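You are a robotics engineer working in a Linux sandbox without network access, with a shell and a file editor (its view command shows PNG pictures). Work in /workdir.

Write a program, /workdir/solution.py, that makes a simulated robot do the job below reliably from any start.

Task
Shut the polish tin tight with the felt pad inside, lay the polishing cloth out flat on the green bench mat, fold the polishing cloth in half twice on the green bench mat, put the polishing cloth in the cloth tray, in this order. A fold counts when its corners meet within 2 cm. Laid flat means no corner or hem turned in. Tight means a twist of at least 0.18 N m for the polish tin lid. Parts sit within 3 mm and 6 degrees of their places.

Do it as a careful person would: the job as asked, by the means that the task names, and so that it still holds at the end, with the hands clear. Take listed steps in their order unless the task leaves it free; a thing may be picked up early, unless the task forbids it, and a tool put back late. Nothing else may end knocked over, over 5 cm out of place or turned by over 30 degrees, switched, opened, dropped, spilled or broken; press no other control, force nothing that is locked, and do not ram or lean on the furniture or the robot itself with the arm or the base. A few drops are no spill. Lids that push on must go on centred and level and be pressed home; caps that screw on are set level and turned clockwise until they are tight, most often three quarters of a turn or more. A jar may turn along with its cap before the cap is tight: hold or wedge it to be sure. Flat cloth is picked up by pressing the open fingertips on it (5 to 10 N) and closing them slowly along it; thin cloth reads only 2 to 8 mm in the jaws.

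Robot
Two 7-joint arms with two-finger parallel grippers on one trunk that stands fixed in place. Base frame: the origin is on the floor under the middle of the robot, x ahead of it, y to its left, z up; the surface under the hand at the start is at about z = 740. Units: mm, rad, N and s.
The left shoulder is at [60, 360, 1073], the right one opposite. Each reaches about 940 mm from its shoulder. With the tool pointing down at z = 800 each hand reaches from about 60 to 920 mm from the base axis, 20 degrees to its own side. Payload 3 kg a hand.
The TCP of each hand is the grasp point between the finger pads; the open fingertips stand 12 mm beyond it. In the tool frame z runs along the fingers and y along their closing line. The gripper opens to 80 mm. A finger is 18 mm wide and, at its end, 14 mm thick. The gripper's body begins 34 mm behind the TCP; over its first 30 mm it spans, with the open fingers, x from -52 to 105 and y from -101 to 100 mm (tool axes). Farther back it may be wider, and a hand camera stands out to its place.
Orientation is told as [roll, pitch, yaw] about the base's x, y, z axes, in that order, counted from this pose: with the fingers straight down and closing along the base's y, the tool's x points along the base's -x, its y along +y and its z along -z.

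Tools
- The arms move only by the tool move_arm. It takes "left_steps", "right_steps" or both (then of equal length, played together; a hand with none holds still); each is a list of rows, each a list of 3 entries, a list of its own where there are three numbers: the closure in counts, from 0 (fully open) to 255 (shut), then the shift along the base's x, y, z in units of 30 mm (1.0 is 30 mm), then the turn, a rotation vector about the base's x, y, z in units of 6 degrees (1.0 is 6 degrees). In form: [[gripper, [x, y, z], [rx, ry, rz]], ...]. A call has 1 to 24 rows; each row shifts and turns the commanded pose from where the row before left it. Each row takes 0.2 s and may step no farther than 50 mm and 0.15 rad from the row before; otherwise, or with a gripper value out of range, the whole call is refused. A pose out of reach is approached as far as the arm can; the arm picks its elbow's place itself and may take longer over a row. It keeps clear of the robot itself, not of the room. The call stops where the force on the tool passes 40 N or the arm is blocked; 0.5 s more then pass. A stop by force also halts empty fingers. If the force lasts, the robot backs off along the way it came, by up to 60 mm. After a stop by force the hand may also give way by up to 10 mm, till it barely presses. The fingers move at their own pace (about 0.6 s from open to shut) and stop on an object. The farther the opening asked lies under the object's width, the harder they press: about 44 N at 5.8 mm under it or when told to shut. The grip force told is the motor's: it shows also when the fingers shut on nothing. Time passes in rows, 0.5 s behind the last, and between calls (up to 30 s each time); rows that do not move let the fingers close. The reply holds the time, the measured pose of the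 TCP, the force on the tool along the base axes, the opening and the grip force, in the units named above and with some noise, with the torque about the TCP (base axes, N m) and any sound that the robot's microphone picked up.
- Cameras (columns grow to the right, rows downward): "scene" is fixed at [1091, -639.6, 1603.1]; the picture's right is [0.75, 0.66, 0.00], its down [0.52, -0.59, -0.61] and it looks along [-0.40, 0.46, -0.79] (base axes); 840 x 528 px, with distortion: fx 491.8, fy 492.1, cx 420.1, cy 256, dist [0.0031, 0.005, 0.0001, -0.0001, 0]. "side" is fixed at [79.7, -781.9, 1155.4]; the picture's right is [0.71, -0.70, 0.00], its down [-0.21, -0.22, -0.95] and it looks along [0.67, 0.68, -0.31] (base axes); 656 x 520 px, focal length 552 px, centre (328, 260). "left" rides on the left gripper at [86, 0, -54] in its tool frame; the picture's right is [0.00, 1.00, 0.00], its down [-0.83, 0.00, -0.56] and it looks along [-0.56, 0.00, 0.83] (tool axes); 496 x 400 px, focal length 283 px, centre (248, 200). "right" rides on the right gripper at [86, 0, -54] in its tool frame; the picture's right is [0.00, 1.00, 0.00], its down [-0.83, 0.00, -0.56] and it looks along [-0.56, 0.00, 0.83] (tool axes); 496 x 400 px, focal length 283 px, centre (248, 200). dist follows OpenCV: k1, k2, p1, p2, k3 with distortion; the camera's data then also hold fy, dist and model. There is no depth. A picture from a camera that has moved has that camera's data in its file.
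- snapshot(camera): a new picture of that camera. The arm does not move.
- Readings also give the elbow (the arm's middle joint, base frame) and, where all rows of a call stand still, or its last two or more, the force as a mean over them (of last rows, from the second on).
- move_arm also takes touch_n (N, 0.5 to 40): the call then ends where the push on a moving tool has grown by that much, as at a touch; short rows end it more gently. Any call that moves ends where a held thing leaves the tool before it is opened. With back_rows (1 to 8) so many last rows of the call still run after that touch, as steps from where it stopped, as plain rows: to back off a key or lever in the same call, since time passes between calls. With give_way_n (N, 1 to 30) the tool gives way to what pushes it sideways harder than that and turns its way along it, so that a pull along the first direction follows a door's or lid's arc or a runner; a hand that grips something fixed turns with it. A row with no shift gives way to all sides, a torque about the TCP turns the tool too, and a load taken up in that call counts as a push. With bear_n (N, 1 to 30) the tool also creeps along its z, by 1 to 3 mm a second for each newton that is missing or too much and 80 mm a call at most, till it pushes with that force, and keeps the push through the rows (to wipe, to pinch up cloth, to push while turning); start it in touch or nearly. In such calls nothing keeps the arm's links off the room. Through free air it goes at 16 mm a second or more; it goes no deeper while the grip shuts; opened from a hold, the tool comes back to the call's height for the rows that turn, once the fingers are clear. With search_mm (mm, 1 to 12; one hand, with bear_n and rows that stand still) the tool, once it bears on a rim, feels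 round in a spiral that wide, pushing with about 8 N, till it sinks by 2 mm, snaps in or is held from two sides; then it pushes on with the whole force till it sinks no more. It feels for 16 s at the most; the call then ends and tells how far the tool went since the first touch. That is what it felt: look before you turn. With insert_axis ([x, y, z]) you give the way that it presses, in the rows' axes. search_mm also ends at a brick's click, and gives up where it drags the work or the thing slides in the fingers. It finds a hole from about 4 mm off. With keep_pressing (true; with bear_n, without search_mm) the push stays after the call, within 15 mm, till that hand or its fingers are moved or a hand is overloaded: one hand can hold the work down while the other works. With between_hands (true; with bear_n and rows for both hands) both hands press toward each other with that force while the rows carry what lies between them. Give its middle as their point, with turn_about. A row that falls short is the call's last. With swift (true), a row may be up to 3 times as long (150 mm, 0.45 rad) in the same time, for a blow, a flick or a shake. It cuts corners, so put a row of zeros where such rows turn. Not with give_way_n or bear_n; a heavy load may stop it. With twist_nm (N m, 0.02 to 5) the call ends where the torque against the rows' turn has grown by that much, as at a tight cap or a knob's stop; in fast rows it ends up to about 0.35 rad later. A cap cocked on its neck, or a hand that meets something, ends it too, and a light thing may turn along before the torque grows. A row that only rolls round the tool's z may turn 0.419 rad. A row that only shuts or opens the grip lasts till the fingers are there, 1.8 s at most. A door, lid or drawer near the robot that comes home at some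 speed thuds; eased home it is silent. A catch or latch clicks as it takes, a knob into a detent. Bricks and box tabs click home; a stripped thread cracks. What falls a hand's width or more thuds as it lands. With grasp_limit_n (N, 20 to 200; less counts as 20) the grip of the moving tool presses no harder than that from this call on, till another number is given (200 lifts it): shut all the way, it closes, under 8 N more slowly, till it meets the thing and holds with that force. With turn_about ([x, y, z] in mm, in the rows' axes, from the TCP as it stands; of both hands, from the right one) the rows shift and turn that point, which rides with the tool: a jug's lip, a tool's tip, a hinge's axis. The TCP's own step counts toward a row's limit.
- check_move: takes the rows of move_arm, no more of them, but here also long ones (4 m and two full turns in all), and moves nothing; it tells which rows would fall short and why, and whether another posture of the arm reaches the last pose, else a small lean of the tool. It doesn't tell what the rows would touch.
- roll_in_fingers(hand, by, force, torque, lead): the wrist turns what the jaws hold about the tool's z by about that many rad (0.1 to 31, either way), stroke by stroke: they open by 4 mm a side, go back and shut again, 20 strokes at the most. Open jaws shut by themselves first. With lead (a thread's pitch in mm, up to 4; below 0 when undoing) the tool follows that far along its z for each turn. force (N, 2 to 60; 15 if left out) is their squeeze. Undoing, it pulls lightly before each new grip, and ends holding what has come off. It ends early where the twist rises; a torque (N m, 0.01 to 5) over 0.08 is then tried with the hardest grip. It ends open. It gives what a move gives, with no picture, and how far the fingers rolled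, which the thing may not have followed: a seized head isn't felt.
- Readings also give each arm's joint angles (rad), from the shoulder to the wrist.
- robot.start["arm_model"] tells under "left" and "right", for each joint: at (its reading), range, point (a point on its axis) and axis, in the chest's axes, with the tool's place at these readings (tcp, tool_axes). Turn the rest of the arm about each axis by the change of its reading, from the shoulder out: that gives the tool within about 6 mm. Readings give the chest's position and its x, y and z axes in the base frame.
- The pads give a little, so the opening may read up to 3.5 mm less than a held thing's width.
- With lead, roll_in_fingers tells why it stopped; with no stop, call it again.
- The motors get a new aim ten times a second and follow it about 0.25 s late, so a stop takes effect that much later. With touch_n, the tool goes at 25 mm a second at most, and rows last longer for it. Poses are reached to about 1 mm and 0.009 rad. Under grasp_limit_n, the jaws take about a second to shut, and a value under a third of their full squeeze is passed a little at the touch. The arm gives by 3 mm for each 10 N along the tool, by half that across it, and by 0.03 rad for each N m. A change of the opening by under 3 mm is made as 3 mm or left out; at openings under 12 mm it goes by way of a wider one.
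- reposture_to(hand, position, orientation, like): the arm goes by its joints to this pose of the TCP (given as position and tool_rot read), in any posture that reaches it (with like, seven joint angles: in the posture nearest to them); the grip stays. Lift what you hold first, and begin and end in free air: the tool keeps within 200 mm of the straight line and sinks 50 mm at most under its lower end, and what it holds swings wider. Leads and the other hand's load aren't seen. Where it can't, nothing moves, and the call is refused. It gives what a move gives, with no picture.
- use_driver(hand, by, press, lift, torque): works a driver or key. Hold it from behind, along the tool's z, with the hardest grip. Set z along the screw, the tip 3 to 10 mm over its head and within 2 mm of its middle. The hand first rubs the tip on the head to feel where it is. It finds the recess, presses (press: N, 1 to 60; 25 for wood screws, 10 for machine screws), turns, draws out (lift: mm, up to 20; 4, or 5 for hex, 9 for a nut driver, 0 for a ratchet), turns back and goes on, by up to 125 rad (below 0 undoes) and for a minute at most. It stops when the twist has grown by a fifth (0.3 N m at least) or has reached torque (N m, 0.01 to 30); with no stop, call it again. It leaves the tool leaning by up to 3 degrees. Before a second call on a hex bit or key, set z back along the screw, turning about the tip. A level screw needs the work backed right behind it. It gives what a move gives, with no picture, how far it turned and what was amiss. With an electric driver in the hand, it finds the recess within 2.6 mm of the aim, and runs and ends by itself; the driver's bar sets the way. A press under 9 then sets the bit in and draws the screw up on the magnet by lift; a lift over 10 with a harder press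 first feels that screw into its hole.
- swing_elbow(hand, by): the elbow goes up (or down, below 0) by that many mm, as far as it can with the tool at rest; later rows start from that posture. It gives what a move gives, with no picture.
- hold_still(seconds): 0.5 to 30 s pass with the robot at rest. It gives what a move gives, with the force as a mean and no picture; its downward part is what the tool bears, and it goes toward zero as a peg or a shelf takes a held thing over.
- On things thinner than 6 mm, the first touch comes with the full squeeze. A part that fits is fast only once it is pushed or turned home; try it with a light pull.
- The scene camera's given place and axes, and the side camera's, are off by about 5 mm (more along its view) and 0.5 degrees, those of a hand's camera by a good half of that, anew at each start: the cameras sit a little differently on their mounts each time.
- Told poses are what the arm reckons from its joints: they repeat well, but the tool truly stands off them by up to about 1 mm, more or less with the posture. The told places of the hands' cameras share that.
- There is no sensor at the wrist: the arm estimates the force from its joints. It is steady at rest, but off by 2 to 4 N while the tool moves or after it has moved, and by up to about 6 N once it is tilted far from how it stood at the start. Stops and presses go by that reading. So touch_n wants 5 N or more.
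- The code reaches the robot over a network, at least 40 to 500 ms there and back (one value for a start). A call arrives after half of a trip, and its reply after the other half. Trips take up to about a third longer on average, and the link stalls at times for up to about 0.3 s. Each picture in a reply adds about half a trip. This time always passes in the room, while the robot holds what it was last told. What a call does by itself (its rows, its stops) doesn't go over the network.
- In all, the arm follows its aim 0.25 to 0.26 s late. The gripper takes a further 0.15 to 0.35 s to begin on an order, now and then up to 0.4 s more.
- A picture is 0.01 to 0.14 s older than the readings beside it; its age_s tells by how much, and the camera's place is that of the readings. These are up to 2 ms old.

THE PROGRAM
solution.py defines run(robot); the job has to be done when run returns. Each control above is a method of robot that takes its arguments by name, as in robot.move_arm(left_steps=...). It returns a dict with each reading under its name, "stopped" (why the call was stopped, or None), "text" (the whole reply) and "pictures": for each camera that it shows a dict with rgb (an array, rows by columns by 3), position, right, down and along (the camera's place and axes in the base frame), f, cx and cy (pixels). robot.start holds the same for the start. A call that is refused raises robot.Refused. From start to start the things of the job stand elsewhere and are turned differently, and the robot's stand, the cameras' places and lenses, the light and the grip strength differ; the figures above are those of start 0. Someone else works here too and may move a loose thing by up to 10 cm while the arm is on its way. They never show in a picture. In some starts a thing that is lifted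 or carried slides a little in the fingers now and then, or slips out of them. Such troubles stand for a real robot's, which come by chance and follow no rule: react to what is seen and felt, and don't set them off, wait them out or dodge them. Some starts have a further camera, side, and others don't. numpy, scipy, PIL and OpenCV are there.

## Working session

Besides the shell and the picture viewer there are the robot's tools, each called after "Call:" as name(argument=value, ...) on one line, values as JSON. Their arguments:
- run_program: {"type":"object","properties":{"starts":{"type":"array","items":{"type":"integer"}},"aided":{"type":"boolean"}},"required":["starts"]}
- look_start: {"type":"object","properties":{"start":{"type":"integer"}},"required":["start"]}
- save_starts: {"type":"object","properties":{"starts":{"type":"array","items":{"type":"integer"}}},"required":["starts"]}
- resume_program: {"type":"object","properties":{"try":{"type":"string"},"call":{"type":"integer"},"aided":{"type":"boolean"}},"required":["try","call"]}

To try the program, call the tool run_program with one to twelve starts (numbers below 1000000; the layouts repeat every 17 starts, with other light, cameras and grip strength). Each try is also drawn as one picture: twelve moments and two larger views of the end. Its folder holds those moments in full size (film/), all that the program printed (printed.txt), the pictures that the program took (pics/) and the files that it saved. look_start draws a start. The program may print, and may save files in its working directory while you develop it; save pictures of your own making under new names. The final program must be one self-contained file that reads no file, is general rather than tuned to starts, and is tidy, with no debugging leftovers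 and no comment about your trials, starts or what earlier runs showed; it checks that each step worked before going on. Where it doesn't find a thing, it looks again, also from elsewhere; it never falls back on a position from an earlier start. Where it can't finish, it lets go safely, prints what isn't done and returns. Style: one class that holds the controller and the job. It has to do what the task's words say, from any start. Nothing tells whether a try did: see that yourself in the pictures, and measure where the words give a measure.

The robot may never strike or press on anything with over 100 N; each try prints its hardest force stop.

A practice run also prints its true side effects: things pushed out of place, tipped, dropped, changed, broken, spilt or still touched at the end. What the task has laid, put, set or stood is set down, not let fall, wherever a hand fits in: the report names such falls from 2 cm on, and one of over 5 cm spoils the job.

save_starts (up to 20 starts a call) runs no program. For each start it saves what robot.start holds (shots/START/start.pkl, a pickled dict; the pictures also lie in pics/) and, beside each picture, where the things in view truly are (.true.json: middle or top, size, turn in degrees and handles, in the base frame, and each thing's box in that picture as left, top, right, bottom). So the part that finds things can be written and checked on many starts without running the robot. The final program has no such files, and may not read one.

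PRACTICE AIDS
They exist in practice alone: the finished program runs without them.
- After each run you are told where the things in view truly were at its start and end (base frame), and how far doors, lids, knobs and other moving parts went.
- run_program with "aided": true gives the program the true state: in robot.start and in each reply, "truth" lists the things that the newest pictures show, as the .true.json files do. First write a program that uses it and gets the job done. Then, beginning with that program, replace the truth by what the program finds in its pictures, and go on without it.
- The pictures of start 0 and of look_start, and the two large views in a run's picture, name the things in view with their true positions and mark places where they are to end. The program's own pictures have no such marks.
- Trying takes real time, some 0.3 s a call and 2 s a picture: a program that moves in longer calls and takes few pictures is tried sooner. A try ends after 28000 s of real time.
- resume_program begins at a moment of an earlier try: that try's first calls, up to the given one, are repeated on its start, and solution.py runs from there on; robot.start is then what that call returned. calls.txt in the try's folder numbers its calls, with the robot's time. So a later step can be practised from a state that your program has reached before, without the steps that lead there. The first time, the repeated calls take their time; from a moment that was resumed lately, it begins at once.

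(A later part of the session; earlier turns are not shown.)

View /workdir/v/m.png

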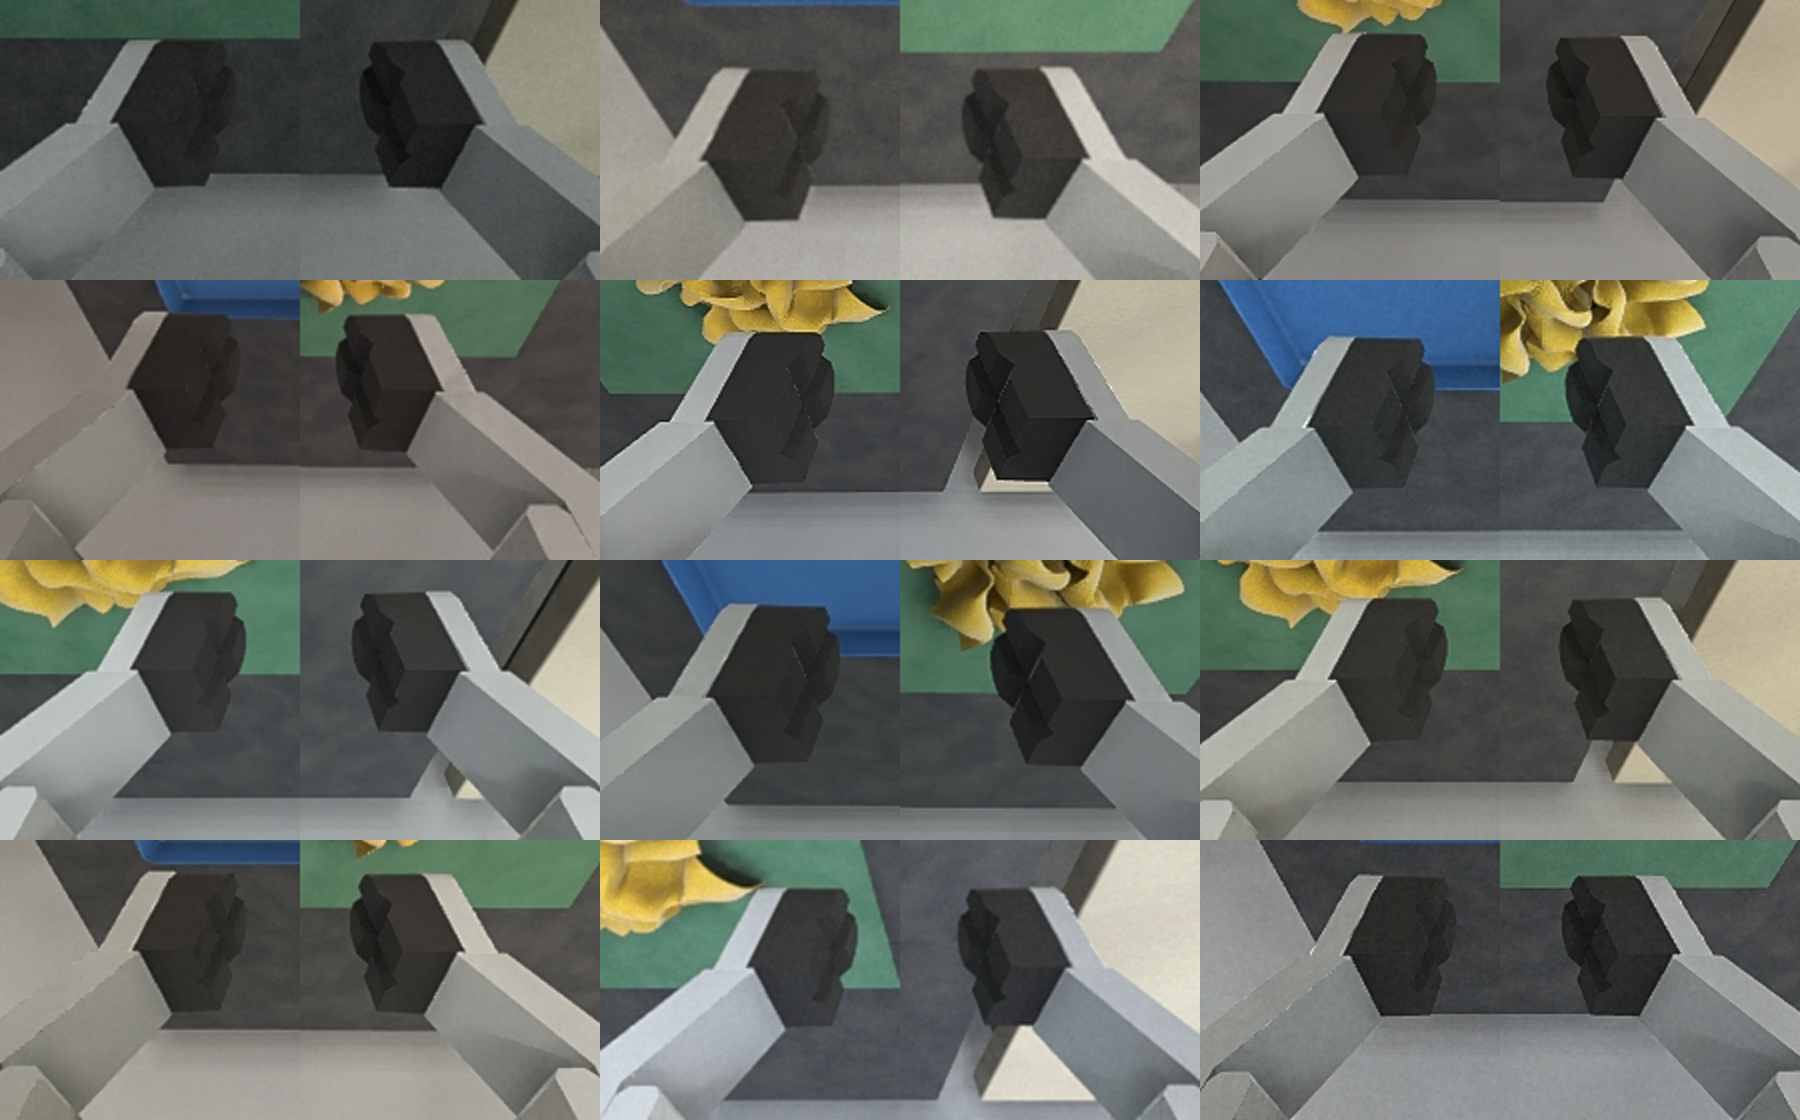

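```bash
cd /workdir; ls; ls dev; cat dev/base.py; cat dev/mk.sh; cat dev/vis.py
```

```text
dev
pics
runs
shots
solution.py
start0
v
base.py
e1.py
e10.py
e11.py
e12.py
e13.py
e14.py
e15.py
e16.py
e17.py
e18.py
e19.py
e2.py
e20.py
e21.py
e22.py
e23.py
e24.py
e25.py
e26.py
e27.py
e28.py
e29.py
e3.py
e30.py
e31.py
e32.py
e33.py
e34.py
e35.py
e36.py
e37.py
e38.py
e39.py
e4.py
e40.py
e41.py
e42.py
e43.py
e5.py
e6.py
e7.py
e8.py
e9.py
last.sh
mix.py
mk.sh
mont.py
tops.sh
vis.py
import time, json, pickle
import numpy as np, cv2
from scipy.spatial.transform import Rotation as Rot

DOWN = np.diag([-1.0, 1.0, -1.0])
def ori(yaw=0.0, lean=0.0, toward=0.0):
    """yaw about z (deg), then fingers lean by `lean` deg toward base direction `toward` (deg)."""
    t = np.radians(toward)
    axis = np.array([np.sin(t), -np.cos(t), 0.0])
    return Rot.from_rotvec(axis*np.radians(lean)).as_matrix() @ Rot.from_euler('z', yaw, degrees=True).as_matrix() @ DOWN

class B:
    def __init__(s, robot):
        s.r = robot; s.last = robot.start; s.n = 0; s.t0 = time.time()
        s.grip = {h: float(np.clip(255*(1-s.last[h+'_grip_width']/80), 0, 255)) for h in ('left','right')}
        for h in s.grip:
            if s.last[h+'_finger_force'] > 5: s.grip[h] = 255
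        s.truth = robot.start.get('truth')
    def pos(s, h): return np.array(s.last[h+'_position'], float)
    def rot(s, h): return Rot.from_euler('xyz', s.last[h+'_tool_rot']).as_matrix() @ DOWN
    def note(s, rep, tag=''):
        s.n += 1
        if 'left_position' in rep: s.last = rep
        if rep.get('truth'): s.truth = rep['truth']
        o = f"[{s.n}] {tag} t={rep.get('time')} real={time.time()-s.t0:.0f} stop={str(rep.get('stopped'))[:70]}"
        for h in getattr(s,'hands',('left','right')):
            if h+'_position' in rep:
                o += f"\n     {h[0]} p={rep[h+'_position']} r={rep[h+'_tool_rot']} F={rep[h+'_force']} M={rep[h+'_moment']} w={rep[h+'_grip_width']} ff={rep[h+'_finger_force']}"
        extra = [l for l in rep['text'].split('\n') if not l.startswith(('left_','right_','time','chest','left joints','right joints','stopped in'))]
        if extra: o += '\n     ' + ' | '.join(extra)[:500]
        if not getattr(s,"quiet",False) or rep.get("stopped") or "out of reach" in rep["text"]: print(o)
        return rep
    def cloth(s):
        t = s.truth
        if isinstance(t, dict): t = t.get('things', t)
        for x in t or []:
            if x['name']=='polishing cloth': return x
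    def thing(s, name):
        t = s.truth
        if isinstance(t, dict): t = t.get('things', t)
        for x in t or []:
            if x['name']==name: return x
    def snap(s, cam):
        rep = s.r.snapshot(camera=cam); s.n += 1
        if rep.get('truth'): s.truth = rep['truth']
        return rep['pictures'][cam]
    def play(s, paths, tag='', **kw):
        """paths: hand -> list of (p, R, grip) absolute poses."""
        rows = {}
        for h, path in paths.items():
            p, R = s.pos(h), s.rot(h); rr = []
            for q, Q, g in path:
                rr.append([float(g), ((np.array(q)-p)/30).tolist(), (Rot.from_matrix(Q@R.T).as_rotvec()/np.radians(6)).tolist()])
                p, R = np.array(q,float), Q
            rows[h] = rr; s.grip[h] = path[-1][2]
        n = len(next(iter(rows.values()))); s.hands = tuple(rows)
        for i in range(0, n, 24):
            rep = s.note(s.r.move_arm(**{h+'_steps': rr[i:i+24] for h, rr in rows.items()}, **kw), tag)
            if rep['stopped']: break
        return rep
    def go(s, left=None, right=None, step=40, turn=0.13, wait=0, tag='', **kw):
        """each hand: waypoint (p,R,g) or list of them; None entries keep."""
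        T = {h: (t if isinstance(t, list) else [t]) for h, t in (('left',left),('right',right)) if t is not None}
        cur = {h: (s.pos(h), s.rot(h), s.grip[h]) for h in T}
        paths = {h: [] for h in T}
        for k in range(len(next(iter(T.values())))):
            nxt = {h: tuple(c if v is None else v for c, v in zip(cur[h], T[h][k])) for h in T}
            rv = {h: Rot.from_matrix(nxt[h][1]@cur[h][1].T).as_rotvec() for h in T}
            n = max(1, *[int(np.ceil(max(np.linalg.norm(np.array(nxt[h][0])-cur[h][0])/step, np.linalg.norm(rv[h])/turn))) for h in T])
            for h in T:
                for i in range(1, n+1):
                    a = i/n
                    paths[h].append((cur[h][0]+(np.array(nxt[h][0])-cur[h][0])*a, Rot.from_rotvec(rv[h]*a).as_matrix()@cur[h][1], nxt[h][2]))
                cur[h] = (np.array(nxt[h][0],float), nxt[h][1], nxt[h][2])
        for h in T: paths[h] += [paths[h][-1]]*wait
        return s.play(paths, tag, **kw)
    def raw(s, tag='', **kw):
        s.hands = tuple(h for h in ('left','right') if h+'_steps' in kw)
        for h in s.hands: s.grip[h] = kw[h+'_steps'][-1][0]
        return s.note(s.r.move_arm(**kw), tag)
def cnt(w): return float(np.clip(255*(1-w/80), 0, 255))
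def show(b, cam='scene'):
    b.snap(cam); c = b.cloth()
    print('   CLOTH', None if c is None else {k: c[k] for k in c if k not in ('name','corners')})
def pinch(b, targets, w=40, force=7, z0=765, rows=10):
    """targets: hand -> (xy, R)"""
    b.go(**{h: [([*xy, max(z0+40, 0)], R, cnt(w)), ([*xy, z0], R, cnt(w))] for h, (xy, R) in targets.items()}, tag='over')
    for h, (xy, R) in targets.items():
        b.go(**{h: ([*xy, 748], R, cnt(w))}, step=3, touch_n=5, tag='touch')
        g0 = cnt(w)
        b.raw(**{h+'_steps': [[g0,[0,0,0],[0,0,0]]]*3 + [[g0+(255-g0)*(i+1)/rows,[0,0,0],[0,0,0]] for i in range(rows)]+[[255,[0,0,0],[0,0,0]]]*2}, bear_n=force, tag='pinch')
def reach(h, p, R):
    z = R[:,2]; d = np.array(p,float) - 207*z - np.array([60, 360 if h=='left' else -360, 1073])
    a = d@z; r = np.linalg.norm(d-a*z)
    return np.hypot(a, r-88)
def lean_for(h, p, yaw=0, lim=708):
    for a in range(0, 31):
        if reach(h, p, ori(yaw, a)) <= lim: return a
    return 30
def overview(b):
    b.go(left=([620,330,950],ori(),None), right=([690,-50,1040],ori(0,-10),None), step=45)
    show(b,'right')
def drag(b, moves, depth=1.5):
    """moves: hand -> (xy0, xy1)"""
    R = {h: ori(0, max(lean_for(h,[*m[0],758]), lean_for(h,[*m[1],758]))) for h, m in moves.items()}
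    off = {h: -R[h][:2,2]*14 for h in moves}
    b.go(**{h: [([*(m[0]+off[h]),830],R[h],255), ([*(m[0]+off[h]),768],R[h],255)] for h,m in moves.items()}, step=45)
    for h, m in moves.items():
        b.go(**{h: ([*(m[0]+off[h]),748],R[h],255)}, step=3, touch_n=5, tag='touch')
    b.go(**{h: ([*(m[1]+off[h]), b.pos(h)[2]-depth],R[h],255) for h,m in moves.items()}, step=6, tag='drag')
    b.go(**{h: (b.pos(h)+[0,0,70],None,None) for h in moves})
Z = [0,0,0]
def pinch2(b, T, w=26, force=6, rows=3):
    """T: hand -> (tip xy, yaw)"""
    P = {}
    for h,(xy,yaw) in T.items():
        R = ori(yaw, lean_for(h,[*xy,758],yaw)); P[h] = (np.array(xy,float)-R[:2,2]*13, R)
    g0 = cnt(w)
    b.go(**{h: [([*p,830],R,g0), ([*p,767],R,g0)] for h,(p,R) in P.items()}, step=45, tag='over')
    for h,(p,R) in P.items():
        b.go(**{h: ([*p,748],R,g0)}, step=3, touch_n=5, tag='touch')
        b.raw(**{h+'_steps': [[g0,Z,Z]]*3 + [[g0+(255-g0)*(i+1)/rows,Z,Z] for i in range(rows)]}, bear_n=force, tag='pinch')
    b.go(**{h: (b.pos(h)+[0,0,20],None,255) for h in P}, step=10, tag='lift')
    return all(b.last[h+'_grip_width']>1 for h in P)
def drag2(b, h, p0, p1, force=4):
    R = ori(0, max(lean_for(h,[*p0,758]), lean_for(h,[*p1,758]))); off = -R[:2,2]*8
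    b.go(**{h: [([*(p0+off),830],R,255), ([*(p0+off),767],R,255)]}, step=45)
    b.go(**{h: ([*(p0+off),748],R,255)}, step=3, touch_n=5, tag='touch')
    d = np.array([*(np.array(p1)-p0),0.]); n = int(np.ceil(np.linalg.norm(d)/6))
    b.raw(**{h+'_steps': [[255,Z,Z]]*2+[[255,(d/n/30).tolist(),Z]]*n}, bear_n=force, insert_axis=[0,0,-1], tag='drag')
    b.go(**{h: (b.pos(h)+[0,0,70],None,None)})
def pinch3(b, T, w=54, force=8, **kw):
    """T: hand -> (tip xy, R)"""
    P = {h: (np.array(xy,float)-R[:2,2]*10, R) for h,(xy,R) in T.items()}
    g0 = cnt(w)
    b.go(**{h: [([*p,830],R,g0), ([*p,768],R,g0)] for h,(p,R) in P.items()}, step=45, tag='over')
    b.go(**{h: ([*p,748],R,g0) for h,(p,R) in P.items()}, step=3, touch_n=5, tag='touch')
    b.raw(**{h+'_steps': [[g0,Z,Z]]*5 + [[255,Z,Z]]*2 for h in P}, bear_n=force, insert_axis=[0,0,-1], tag='pinch', **kw)
    b.go(**{h: (b.pos(h)+[0,0,20],None,255) for h in P}, step=10, tag='lift')
    return all(b.last[h+'_grip_width']>1 for h in P)
def path(b, W, **kw): return b.go(left=[w['left'] for w in W], right=[w['right'] for w in W], **kw)
def corners(b):
    b.snap('right'); return np.array(b.cloth()['own_corners'])
def press(b, P, w, force, tail, **kw):
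    g0 = cnt(w)
    b.go(**{h: [([*p,b.pos(h)[2] if b.pos(h)[2]<830 else 830],R,g0), ([*p,764],R,g0)] for h,(p,R) in P.items()}, step=45, tag='over')
    return b.raw(**{h+'_steps': [[g0,Z,Z]]*6 + (tail[h] if isinstance(tail,dict) else tail) for h in P}, bear_n=force, insert_axis=[0,0,-1], tag='press', **kw)
def rake(b, T, w=60, force=8, rows=8, keep=1.0, z0=765, **kw):
    """T: hand -> (outer finger inner-face xy, unit dir (outer->inner), yaw, tilt deg). inner finger stays."""
    P = {}; tail = {}
    for h,(o,d,yaw,tilt) in T.items():
        d = np.array(d,float); o = np.array(o,float)
        R = ori(yaw, tilt, np.degrees(np.arctan2(d[1],d[0])))
        P[h] = (o+d*w/2-R[:2,2]*12, R)
        sh = [*(d*keep*w/2/rows/30), 0]
        tail[h] = [[cnt(w*(1-(i+1)/rows)), sh, Z] for i in range(rows)]
    return press(b, P, w, force, tail, **kw)
def lift(b, hs, dz=50): b.go(**{h: (b.pos(h)+[0,0,dz],None,255) for h in hs}, step=15, tag='lift')
def unrake(b, T, w, rows=4, z=766):
    b.go(**{h: (b.pos(h)*[1,1,0]+[0,0,z],None,None) for h in T}, step=15)
    b.raw(**{h+'_steps': [[cnt(w*(i+1)/rows), [*(-np.array(T[h][1])*w/2/rows/30),0], Z] for i in range(rows)]+[[cnt(w),Z,Z]]*2 for h in T})
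    b.go(**{h: (b.pos(h)+[0,0,45],None,None) for h in T})
def chk(b, **T):
    rows = {}
    for h, W in T.items():
        p, R = b.pos(h), b.rot(h); rr = []
        for q, Q in W:
            rr.append([128, ((np.array(q)-p)/30).tolist(), (Rot.from_matrix(Q@R.T).as_rotvec()/np.radians(6)).tolist()]); p, R = np.array(q,float), Q
        rows[h+'_steps'] = rr
    return b.r.check_move(**rows)
def u2(a): return np.array([np.cos(np.radians(a)), np.sin(np.radians(a)), 0.])
def nip(b, T, s=18, w=64, force=6, **kw):
    """T: hand -> (corner xy, inward deg, lean); camera outward"""
    P = {}
    for h,(c,a,lean) in T.items():
        R = ori(a, lean, a)
        P[h] = (np.array(c,float)[:2]+u2(a)[:2]*s-R[:2,2]*12, R)
    return press(b, P, w, force, [[255,Z,Z]], **kw)
def pair(x, y, z, psi, half, ll=12, lr=12, tw=0):
    n = u2(90-psi); p = np.array([x,y,z],float)
    aL, aR = -psi-90+tw, -psi+90-tw
    return dict(left=(p+n*half, ori(aL, ll, aL), None), right=(p-n*half, ori(aR, lr, aR), None))
SH = {'left': np.array([60,360,1073.]), 'right': np.array([60,-360,1073.])}
def reaching(h, p, yaw, lim=700):
    t = np.degrees(np.arctan2(*(np.array(p)-SH[h])[1::-1]))
    for a in range(0, 46):
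        if reach(h, p, ori(yaw, a, t)) <= lim: break
    return ori(yaw, a, t)
def drags(b, M, force=4, zhi=830, z0=766, step=8):
    """M: hand -> (contact xy from, to); both at once"""
    P = {}
    for h,(p0,p1) in M.items():
        p0,p1 = np.array(p0,float),np.array(p1,float)
        far = max((p0,p1), key=lambda q: np.linalg.norm(q-SH[h][:2]))
        t = np.degrees(np.arctan2(*(far-SH[h][:2])[::-1]))
        for a in range(0,27):
            R = ori(t,a,t)
            if reach(h,[*far,790],R) <= 704: break
        al = np.radians(a); off = -u2(t)[:2]*(12*np.sin(al)-(9*np.cos(al) if a>3 else 0))
        P[h] = (p0+off, p1+off, R, 9*np.sin(al)+12*np.cos(al)-12)
    b.go(**{h: [([*p0,zhi],R,255), ([*p0,z0+dz],R,255)] for h,(p0,p1,R,dz) in P.items()}, step=45)
    n = int(np.ceil(max(np.linalg.norm(p[1]-p[0]) for p in P.values())/step))
    n = min(n,18)
    b.raw(**{h+'_steps': [[255,Z,Z]]*6+[[255,[*((p1-p0)/n/30),0],Z]]*n for h,(p0,p1,R,dz) in P.items()}, bear_n=force, insert_axis=[0,0,-1], tag='drag')
    b.go(**{h: (b.pos(h)+[0,0,45],None,None) for h in P})
def peek(b, h, tgt, az, dist=150, lean=0):
    """camera looks at tgt from direction az+180"""
    R = ori(az, lean, az)
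    view = R@np.array([-0.56,0,0.83]); cam = np.array(tgt,float)-view*dist
    p = cam - R@np.array([86,0,-54.])
    b.go(**{h:(p,R,0)}, wait=3); b.snap(h)
#!/bin/bash
cat /workdir/dev/base.py "$1" > /workdir/solution.py
import cv2, json, numpy as np, sys
def load(png):
    p = json.load(open(png[:-4]+'.json'))
    p = {k:(np.array(v) if isinstance(v,list) else v) for k,v in p.items()}
    p['rgb'] = cv2.imread(png)[...,::-1].copy()
    return p
def project(p, P):
    d = np.asarray(P,float) - p['position']
    z = d@p['along']; x = d@p['right']/z; y = d@p['down']/z
    if 'dist' in p:
        k1,k2,p1,p2,k3 = p['dist']; r=x*x+y*y; s=1+k1*r+k2*r*r+k3*r**3
        x,y = x*s+2*p1*x*y+p2*(r+2*x*x), y*s+p1*(r+2*y*y)+2*p2*x*y
    u = np.stack([p['cx']+p['f']*x, p['cy']+p.get('fy',p['f'])*y],-1)
    u[z<=0] = -1e4
    return u
def top(p, z=745, x=(540,990), y=(-290,190), res=1.0, grid=True):
    X,Y = np.meshgrid(np.arange(x[1],x[0],-res), np.arange(y[1],y[0],-res), indexing='ij')
    u = project(p, np.stack([X,Y,X*0+z],-1)).astype(np.float32)
    im = cv2.remap(p['rgb'][...,::-1], u[...,0], u[...,1], cv2.INTER_CUBIC).copy()
    if grid:
        for gx in range(0,1200,50):
            for gy in range(-700,700,50):
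                c=(int((y[1]-gy)/res), int((x[1]-gx)/res))
                cv2.circle(im,c,1,(255,255,255),-1)
                if gy==int(y[1]//50*50): cv2.putText(im,str(gx),(0,c[1]),0,0.35,(255,255,255),1)
                if gx==int(x[1]//50*50): cv2.putText(im,str(gy),(c[0]-10,10),0,0.35,(255,255,255),1)
    return im
if __name__=='__main__':
    from mont import mont
    mont([top(load(f)) for f in sys.argv[2:]], '/workdir/v/t.png', int(sys.argv[1]))
```

```bash
cd /workdir/dev; for f in e42.py e43.py e27.py e30.py e31.py e32.py; do echo "#### $f"; cat $f; done
```

```text
#### e42.py
def run(robot):
    b = B(robot); b.quiet=True
    b.go(left=([700,250,900],ori(),None),right=([690,-200,900],ori(),None))
    drags(b,{'right':([707,-136],[715,-245]),'left':([814,72],[820,165])},zhi=840,force=7)
    overview(b)
    b.go(right=([780,-50,1000],ori(0,-25),None)); b.snap('right')
#### e43.py
def run(robot):
    b = B(robot); b.quiet=True
    ctr=np.array([742,-30.]); S=ctr+169*np.array([[-1,1],[-1,-1],[1,-1],[1,1.]])
    b.go(right=([720,-200,900],ori(),None))
    drags(b,{'right':([850,-90],[888,-170])},zhi=840,force=7)
    drags(b,{'left':([670,20],[595,112])},zhi=840,force=7)
    overview(b)
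    for pair in ((3,1),(0,2)):
        c=np.array(b.cloth()['own_corners'])[:,:2]; M={}
        for h,i in zip(('left','right'),pair):
            a=(c[(i+1)%4]-c[i]); e=(c[i-1]-c[i]); w=a/np.linalg.norm(a)+e/np.linalg.norm(e); w/=np.linalg.norm(w)
            w2=(ctr-S[i])/np.linalg.norm(ctr-S[i])
            M[h]=(c[i]+w*22,S[i]+w2*22)
        b.go(right=([700,-200,900],ori(),None))
        drags(b,M,zhi=830,force=7)
        overview(b)
#### e27.py
def run(robot):
    b = B(robot); b.quiet=True
    c = corners(b); x = c[:,0].mean()-5
    yl, yr = (c[0,1]+c[3,1])/2-16, (c[1,1]+c[2,1])/2+16
    P = {'left': ([x,yl],ori(-90)), 'right': ([x,yr],ori(90))}
    b.go(left=([x,yl,880],ori(-90),cnt(54)), right=([x,yr,880],ori(90),cnt(54)), wait=2)
    press(b, P, 54, 8, [[255,Z,Z]])
    half=(yl-yr)/2; yc=(yl+yr)/2
    def both(p, z, phi):
        e = u2(90-phi)*half; p = np.array([p[0],p[1],z])
        return {h: (q, reaching(h,q,y-phi), None) for h,q,y in (('left',p+e,-90),('right',p-e,90))}
    path(b,[both([x,yc],850,0), both([x,yc],950,0)], step=25)
    phi=18; ctr = np.array([718,-50,0.]); u=-u2(-phi); F = ctr-u*85
    S = F+u*180; p0=np.array([x,yc,0])
    path(b,[both(p0+(S-p0)*a, 950-10*a, phi*a) for a in np.linspace(0,1,5)[1:]], step=20, wait=3)
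    show(b,'side')
    path(b,[both(S,925,phi), both(F+u*165,908,phi), both(F+u*110,852,phi), both(F+u*50,790,phi), both(F+u*18,768,phi)], step=20)
    show(b,'side')
    b.go(left=(None,None,cnt(20)), right=(None,None,cnt(20)), wait=1)
    b.go(left=(b.pos('left')+[0,0,70],None,None), right=(b.pos('right')+[0,0,70],None,None))
    overview(b)
#### e30.py
def run(robot):
    b = B(robot); b.quiet=True
    phi=18; d=u2(-phi); n=u2(90-phi)
    Hm=np.array([632.4,-25,0]); O=Hm+d*170
    L=Hm+d*6.3; R=O-d*13
    RL, RR = ori(-phi,22,-phi), ori(180-phi)
    b.go(left=[([600,200,880],ori(0,10),cnt(54)),([600,150,880],ori(0,10),cnt(54))], right=[([700,-250,900],ori(80),cnt(54)),([720,-200,850],ori(160-phi),cnt(54))], wait=2)
    b.go(left=(L+[0,0,810],RL,None), right=(R+[0,0,810],RR,None), wait=1)
    b.snap('left')
    P={'left':(L[:2],RL),'right':(R[:2],RR)}
    rep=press(b,P,48,8,[[255,Z,Z]])
    print([(rep[h+'_position'], rep[h+'_force'], rep[h+'_grip_width'], rep[h+'_finger_force']) for h in P])
    half=np.linalg.norm(R-L)/2; c0=(L+R)/2
    def both(p,z,phi):
        d=u2(-phi); p=np.array([p[0],p[1],z])
        return {'left':(p-d*half,ori(-phi,22,-phi),None),'right':(p+d*half,ori(180-phi),None)}
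    path(b,[both(c0,810,phi)],step=15)
    b.snap('left'); show(b,'side'); show(b,'scene')
    path(b,[both(c0,945,phi)],step=25,wait=2)
    show(b,'side'); show(b,'scene')
    u=n; F=c0-u*150
    path(b,[both(F+u*180,925,phi), both(F+u*165,908,phi), both(F+u*110,852,phi)], step=20)
    show(b,'side')
    path(b,[both(F+u*50,790,phi), both(F+u*18,770,phi)], step=20)
    show(b,'side'); show(b,'scene')
    b.go(left=(None,None,cnt(20)), right=(None,None,cnt(20)), wait=1)
    b.go(left=(b.pos('left')+[0,0,70],None,None), right=(b.pos('right')+[0,0,70],None,None))
    overview(b)
#### e31.py
def run(robot):
    b = B(robot); b.quiet=True
    phi=18; d=u2(-phi); n=u2(90-phi)
    L,R=b.pos('left'),b.pos('right')
    half=np.linalg.norm((R-L)[:2])/2+1; c0=(L+R)/2*[1,1,0]
    def both(p,z,phi):
        d=u2(-phi); p=np.array([p[0],p[1],z])
        return {'left':(p-d*half,ori(-phi,22,-phi),None),'right':(p+d*half,ori(180-phi),None)}
    u=n; F=c0-u*135+d*0
    path(b,[both(F+u*245,935,phi)],step=20,wait=3)
    show(b,'side')
    path(b,[both(F+u*215,912,phi), both(F+u*165,880,phi), both(F+u*115,840,phi)], step=15)
    show(b,'side')
    path(b,[both(F+u*70,795,phi), both(F+u*45,778,phi), both(F+u*18,772,phi)], step=15)
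    show(b,'side')
    b.go(left=(None,None,cnt(20)), right=(None,None,cnt(20)), wait=1)
    b.go(left=(b.pos('left')+[0,0,70],None,None), right=(b.pos('right')+[0,0,70],None,None))
    overview(b)
#### e32.py
def run(robot):
    b = B(robot); b.quiet=True
    phi=18; d=u2(-phi); n=u2(90-phi)
    o=np.array([684,-187.])-n[:2]*6
    T={'right':(o,n[:2],-phi,5)}
    b.go(right=([690,-170,850],ori(-phi),cnt(40)))
    b.snap('right')
    rep=rake(b,T,40,8,rows=4)
    print(rep['right_position'],rep['right_grip_width'],rep['right_finger_force'])
    b.snap('right')
    p=b.pos('right')
    b.go(right=[(p+[0,-5,30],ori(-phi),255),([710,-200,825],ori(-phi),255)],step=15)
    b.snap('right'); show(b,'side')
    b.go(right=[([750,-280,835],ori(-5),255),([765,-350,830],ori(),255)],step=15)
    show(b,'side')
    b.go(right=[([765,-430,795],ori(),255),([765,-472,768],ori(),255)],step=15)
    show(b,'side'); b.snap('right')
    unrake(b,{'right':(o,np.array([0,1.]),0,0)},30,z=766)
    b.go(right=([690,-415,1000],ori(0,-10),None))
    show(b,'scene'); b.snap('side')
```

```bash
cd /workdir/dev; for f in e33.py e35.py e36.py e38.py mix.py mont.py; do echo "#### $f"; cat $f; done; ls ../runs | tail -5; ls ../runs/052*; ls ../shots/0 ../shots/0/pics
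```

```text
#### e33.py
def run(robot):
    b = B(robot)
    T={n:np.array(b.thing(n)['centre']) for n in ('polish tin','felt pad','polish tin lid')}
    tin,pad,lid=[T[n][:2] for n in T]
    def st():
        b.snap('left'); b.snap('scene')
        print('   ',[(n,b.thing(n) and (b.thing(n)['centre'],b.thing(n)['yaw'],b.thing(n)['tilt'],{k:v for k,v in b.thing(n).items() if k not in('name','centre','yaw','tilt','box','size','foot_top_z')})) for n in T])
    R=ori(0)
    b.go(left=([700,300,930],ori(0,-10),0)); b.snap('left')
    b.go(left=([*pad,830],R,cnt(62))); b.snap('left')
    b.go(left=([*pad,758],R,cnt(62)),step=20)
    b.raw(left_steps=[[255,Z,Z]],grasp_limit_n=20)
    b.go(left=[([*pad,850],R,255),([*tin,850],R,255)],step=30); st()
    b.go(left=([*tin,794],R,255),step=10,touch_n=6)
    b.raw(left_steps=[[cnt(52),Z,Z]])
    b.go(left=([*tin,860],R,None)); st()
    b.go(left=([*lid,830],R,0)); b.snap('left')
    b.go(left=([*lid,755],R,0),step=20)
    b.raw(left_steps=[[255,Z,Z]],grasp_limit_n=30)
    b.go(left=[([*lid,850],R,255),([*tin,850],ori(60),255)],step=30); st()
    b.go(left=([*tin,802],ori(60),255),step=20)
    b.go(left=([*tin,780],ori(60),255),step=2,touch_n=6); st()
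    for k in range(3):
        b.raw(left_steps=[[255,Z,Z]]*2+[[255,Z,[0,0,-1.5]]]*10,bear_n=15,twist_nm=0.3,grasp_limit_n=200); st()
        if b.last['stopped']: break
#### e35.py
def run(robot):
    b = B(robot)
    T=('polish tin','felt pad','polish tin lid')
    tin,lid=np.array([675,250.]),np.array([816,239.])
    def st():
        b.snap('left')
        print('   ',[(n,b.thing(n) and (b.thing(n)['centre'],b.thing(n)['yaw'],b.thing(n)['tilt'],{k:v for k,v in b.thing(n).items() if k not in('name','centre','yaw','tilt','box','size','foot_top_z')})) for n in T])
    R=ori(0)
    for k in range(3):
        b.go(left=([*lid,830],R,0)); st(); lid=np.array(b.thing('polish tin lid')['centre'][:2])
        b.go(left=[([*lid,800],R,0),([*lid,754],R,0)],step=20,wait=1)
        b.raw(left_steps=[[255,Z,Z]],grasp_limit_n=200)
        b.go(left=[([*lid,810],R,255),([*tin,820],ori(90),255)],step=30); st()
        if b.last['left_grip_width']>50: break
    b.go(left=([*tin,800],ori(90),255),step=20)
    b.go(left=([*tin,775],ori(90),255),step=2,touch_n=6); st()
    for k in range(3):
        b.raw(left_steps=[[255,Z,Z]]*2+[[255,Z,[0,0,-1.4]]]*11,bear_n=15,twist_nm=0.3,grasp_limit_n=200); st()
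        if b.last['stopped']: break
#### e36.py
def run(robot):
    b = B(robot)
    T=('polish tin','felt pad','polish tin lid')
    def st():
        b.snap('left')
        print('   ',[(n,b.thing(n) and (b.thing(n)['centre'],b.thing(n)['yaw'],b.thing(n)['tilt'],{k:v for k,v in b.thing(n).items() if k not in('name','centre','yaw','tilt','box','size','foot_top_z')})) for n in T])
    b.raw(left_steps=[[0,[0,0,0.1],Z]]+[[0,Z,Z]]*3)
    b.raw(left_steps=[[0,Z,[0,0,3]]]*14); print(b.last['left_joint angles'])
    b.raw(left_steps=[[255,Z,Z]])
    for k in range(9):
        b.raw(left_steps=[[255,Z,Z]]*3+[[255,Z,[0,0,-0.5]]]*8,bear_n=25,twist_nm=0.35,grasp_limit_n=200); st()
        if b.last['stopped']: break
    b.raw(left_steps=[[255,Z,Z]]*3+[[255,Z,[0,0,-0.25]]]*8,bear_n=25,twist_nm=0.6,grasp_limit_n=200); st()
    b.raw(left_steps=[[0,[0,0,0.1],Z]]+[[0,Z,Z]]*3)
    b.go(left=(b.pos('left')+[0,0,60],None,None)); st()
#### e38.py
def run(robot):
    b = B(robot); b.quiet=True
    T=('polish tin','polish tin lid')
    def st():
        b.snap('left')
        print('   ',[(b.thing(n)['centre'],b.thing(n)['yaw']) for n in T])
    b.go(left=([675,246,830],ori(-80),0)); R=ori(60)
    b.go(left=([675,246,830],R,0),wait=2)
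    for thr in (0.05,0.1,0.15):
        b.raw(left_steps=[[0,Z,Z]]*3+[[0,Z,[0,0,-0.25]]]*8,twist_nm=thr); print('air',thr,b.last['stopped'],b.last['left_moment'])
    b.go(left=([675,246,783],R,0),step=15)
    b.raw(left_steps=[[255,Z,Z]])
    for thr in (0.15,0.2,0.25,0.3,0.35):
        b.raw(left_steps=[[255,Z,Z]]*8,bear_n=30,keep_pressing=True); m0=b.last['left_moment'][2]
        b.raw(left_steps=[[255,Z,Z]]*3+[[255,Z,[0,0,-0.25]]]*8,bear_n=30,twist_nm=thr); print(thr,m0,b.last['stopped'],b.last['left_moment'],b.last['left_force'],b.last['left_tool_rot']); st()
#### mix.py
import sys, glob, os
from vis import *
from mont import mont
R = sorted(glob.glob('/workdir/runs/*'))[-1] if len(sys.argv)<3 else sys.argv[2]
ims=[]
for f in sorted(glob.glob(R+'/pics/*.png')):
    n=os.path.basename(f)
    if n.startswith('000_'): continue
    p=load(f)
    if n.endswith(('right.png','left.png')) and p['position'][2]>950: im=top(p)
    else:
        im=cv2.imread(f); s=480/im.shape[1]; im=cv2.resize(im,None,fx=s,fy=s,interpolation=cv2.INTER_AREA)
    cv2.putText(im,n,(200,30),0,0.5,(0,255,255),1); ims.append(im)
mont(ims,'/workdir/v/m.png',int(sys.argv[1]))
print(R); print(open(R+'/calls.txt').read().split('\n')[-2])
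#### mont.py
import sys, cv2, numpy as np
def mont(files, out, cols=2, scale=1.0, label=True):
    ims=[]
    for f in files:
        im=cv2.imread(f) if isinstance(f,str) else f
        im=cv2.resize(im,None,fx=scale,fy=scale,interpolation=cv2.INTER_CUBIC if scale>1 else cv2.INTER_AREA)
        if label and isinstance(f,str): cv2.putText(im,f.split('/')[-1],(4,14),0,0.5,(0,255,255),1)
        ims.append(im)
    H=max(i.shape[0] for i in ims); W=max(i.shape[1] for i in ims)
    rows=(len(ims)+cols-1)//cols
    o=np.zeros((rows*H,cols*W,3),np.uint8)
    for k,im in enumerate(ims):
        o[k//cols*H:k//cols*H+im.shape[0],k%cols*W:k%cols*W+im.shape[1]]=im
    cv2.imwrite(out,o)
if __name__=='__main__':
    mont(sys.argv[4:], sys.argv[1], int(sys.argv[2]), float(sys.argv[3]))
048_start0
049_start0
050_start0
051_start0
052_start0
calls.txt
film
film.png
pics
printed.txt
solution.py
../shots/0:
pics
start.pkl

../shots/0/pics:
000_left.json
000_left.png
000_left.true.json
000_right.json
000_right.png
000_right.true.json
000_scene.json
000_scene.png
000_scene.true.json
000_side.json
000_side.png
000_side.true.json
```

View /workdir/start0/pics/000_scene.png

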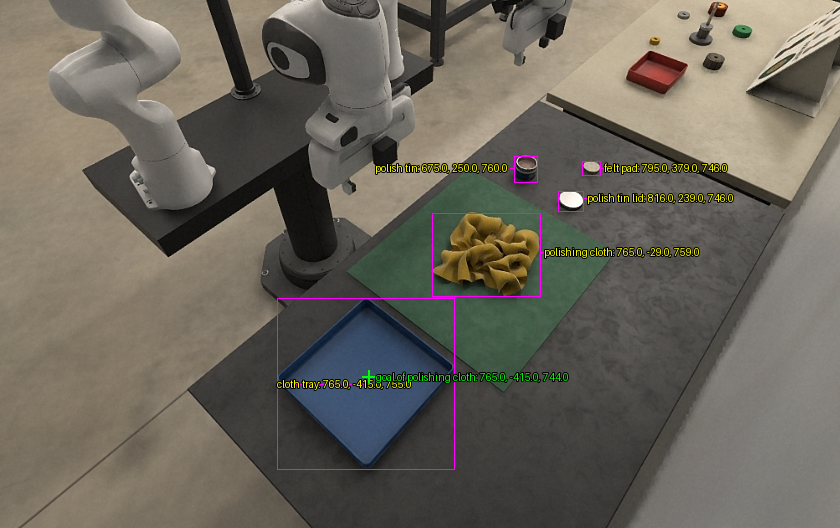

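```bash
cd /workdir/dev; python mix.py 3; cat ../runs/052_start0/printed.txt | cut -c1-900; cat ../runs/052_start0/calls.txt; cat ../shots/0/pics/000_scene.true.json | head -c 5000
```

```text
/workdir/runs/052_start0
27 57.1 s snapshot
   CLOTH {'centre': [760.0, -27.0, 753.0], 'top_z': 787.0, 'own_corners': [[591.0, 119.0, 745.0], [666.0, -216.0, 745.0], [893.0, -169.0, 745.0], [852.0, 160.0, 745.0]], 'lies_open': 0.72}
[12] drag t=42.8 real=28 stop=None
     l p=[896.6, 123.7, 760.9] r=[0.0, -0.459, -0.276] F=[-0.1, 1.1, 3.9] M=[0.03, -0.26, 0.17] w=0.0 ff=30.9
     r p=[591.5, -184.2, 758.3] r=[-0.003, -0.005, 0.251] F=[5.2, 1.2, 6.7] M=[-0.02, 0.11, 0.0] w=0.0 ff=29.7
     left hand out of reach, approached as far as the arm can: row 18 (row 18: the arm is stretched; short by 1.0 mm and 0.0 rad)
   CLOTH {'centre': [750.0, -29.0, 751.0], 'top_z': 779.0, 'own_corners': [[590.0, 119.0, 745.0], [584.0, -198.0, 745.0], [895.0, -170.0, 745.0], [902.0, 142.0, 745.0]], 'lies_open': 0.81}
   CLOTH {'centre': [750.0, -29.0, 747.0], 'top_z': 764.0, 'own_corners': [[577.0, 137.0, 745.0], [586.0, -198.0, 745.0], [907.0, -187.0, 745.0], [902.0, 142.0, 745.0]], 'lies_open': 0.89}
1 1.8 s move_arm
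2 4.2 s move_arm
3 8.8 s move_arm
4 9.9 s move_arm
5 12.7 s move_arm
6 12.8 s snapshot
7 15.4 s move_arm
8 17.5 s move_arm
9 21.7 s move_arm
10 22.7 s move_arm
11 25.4 s move_arm
12 30.2 s move_arm
13 31.2 s move_arm
14 33.4 s move_arm
15 33.5 s snapshot
16 35.4 s move_arm
17 38.6 s move_arm
18 42.8 s move_arm
19 43.9 s move_arm
20 46.7 s move_arm
21 46.7 s snapshot
22 48.6 s move_arm
23 51.0 s move_arm
24 53.7 s move_arm
25 54.9 s move_arm
26 57.1 s move_arm
27 57.1 s snapshot
{"time_s": 0.0, "things": [{"name": "polish tin", "centre": [675.0, 250.0, 760.0], "size": [56.0, 56.0, 40.0], "yaw": -78.0, "tilt": 0, "foot_top_z": [740.0, 780.0], "box": [514, 156, 537, 182]}, {"name": "felt pad", "centre": [795.0, 379.0, 746.0], "size": [42.0, 42.0, 12.0], "yaw": -65.0, "tilt": 0, "foot_top_z": [740.0, 752.0], "box": [582, 161, 600, 175]}, {"name": "polish tin lid", "centre": [816.0, 239.0, 746.0], "size": [58.0, 58.0, 12.0], "yaw": -101.0, "tilt": 0, "foot_top_z": [740.0, 752.0], "box": [558, 191, 583, 211]}, {"name": "polishing cloth", "centre": [765.0, -29.0, 759.0], "corners": [[660.0, 30.0, 745.0], [696.0, -147.0, 745.0], [876.0, -73.0, 768.0], [822.0, 87.0, 745.0]], "top_z": 794.0, "own_corners": [[660.0, 30.0, 745.0], [696.0, -147.0, 745.0], [853.0, -97.0, 745.0], [822.0, 87.0, 745.0]], "lies_open": 0.33, "box": [432, 213, 540, 296]}, {"name": "green bench mat", "top": [765.0, -50.0, 744.0], "size": [430.0, 410.0], "yaw": -90.0}, {"name": "cloth tray", "top": [765.0, -415.0, 744.0], "size": [229.0, 229.0], "yaw": -90.0}, {"name": "cloth tray", "centre": [765.0, -415.0, 755.0], "size": [235.0, 235.0, 30.0], "yaw": -90.0, "tilt": 0, "foot_top_z": [740.0, 770.0], "box": [277, 298, 454, 469]}]}
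```

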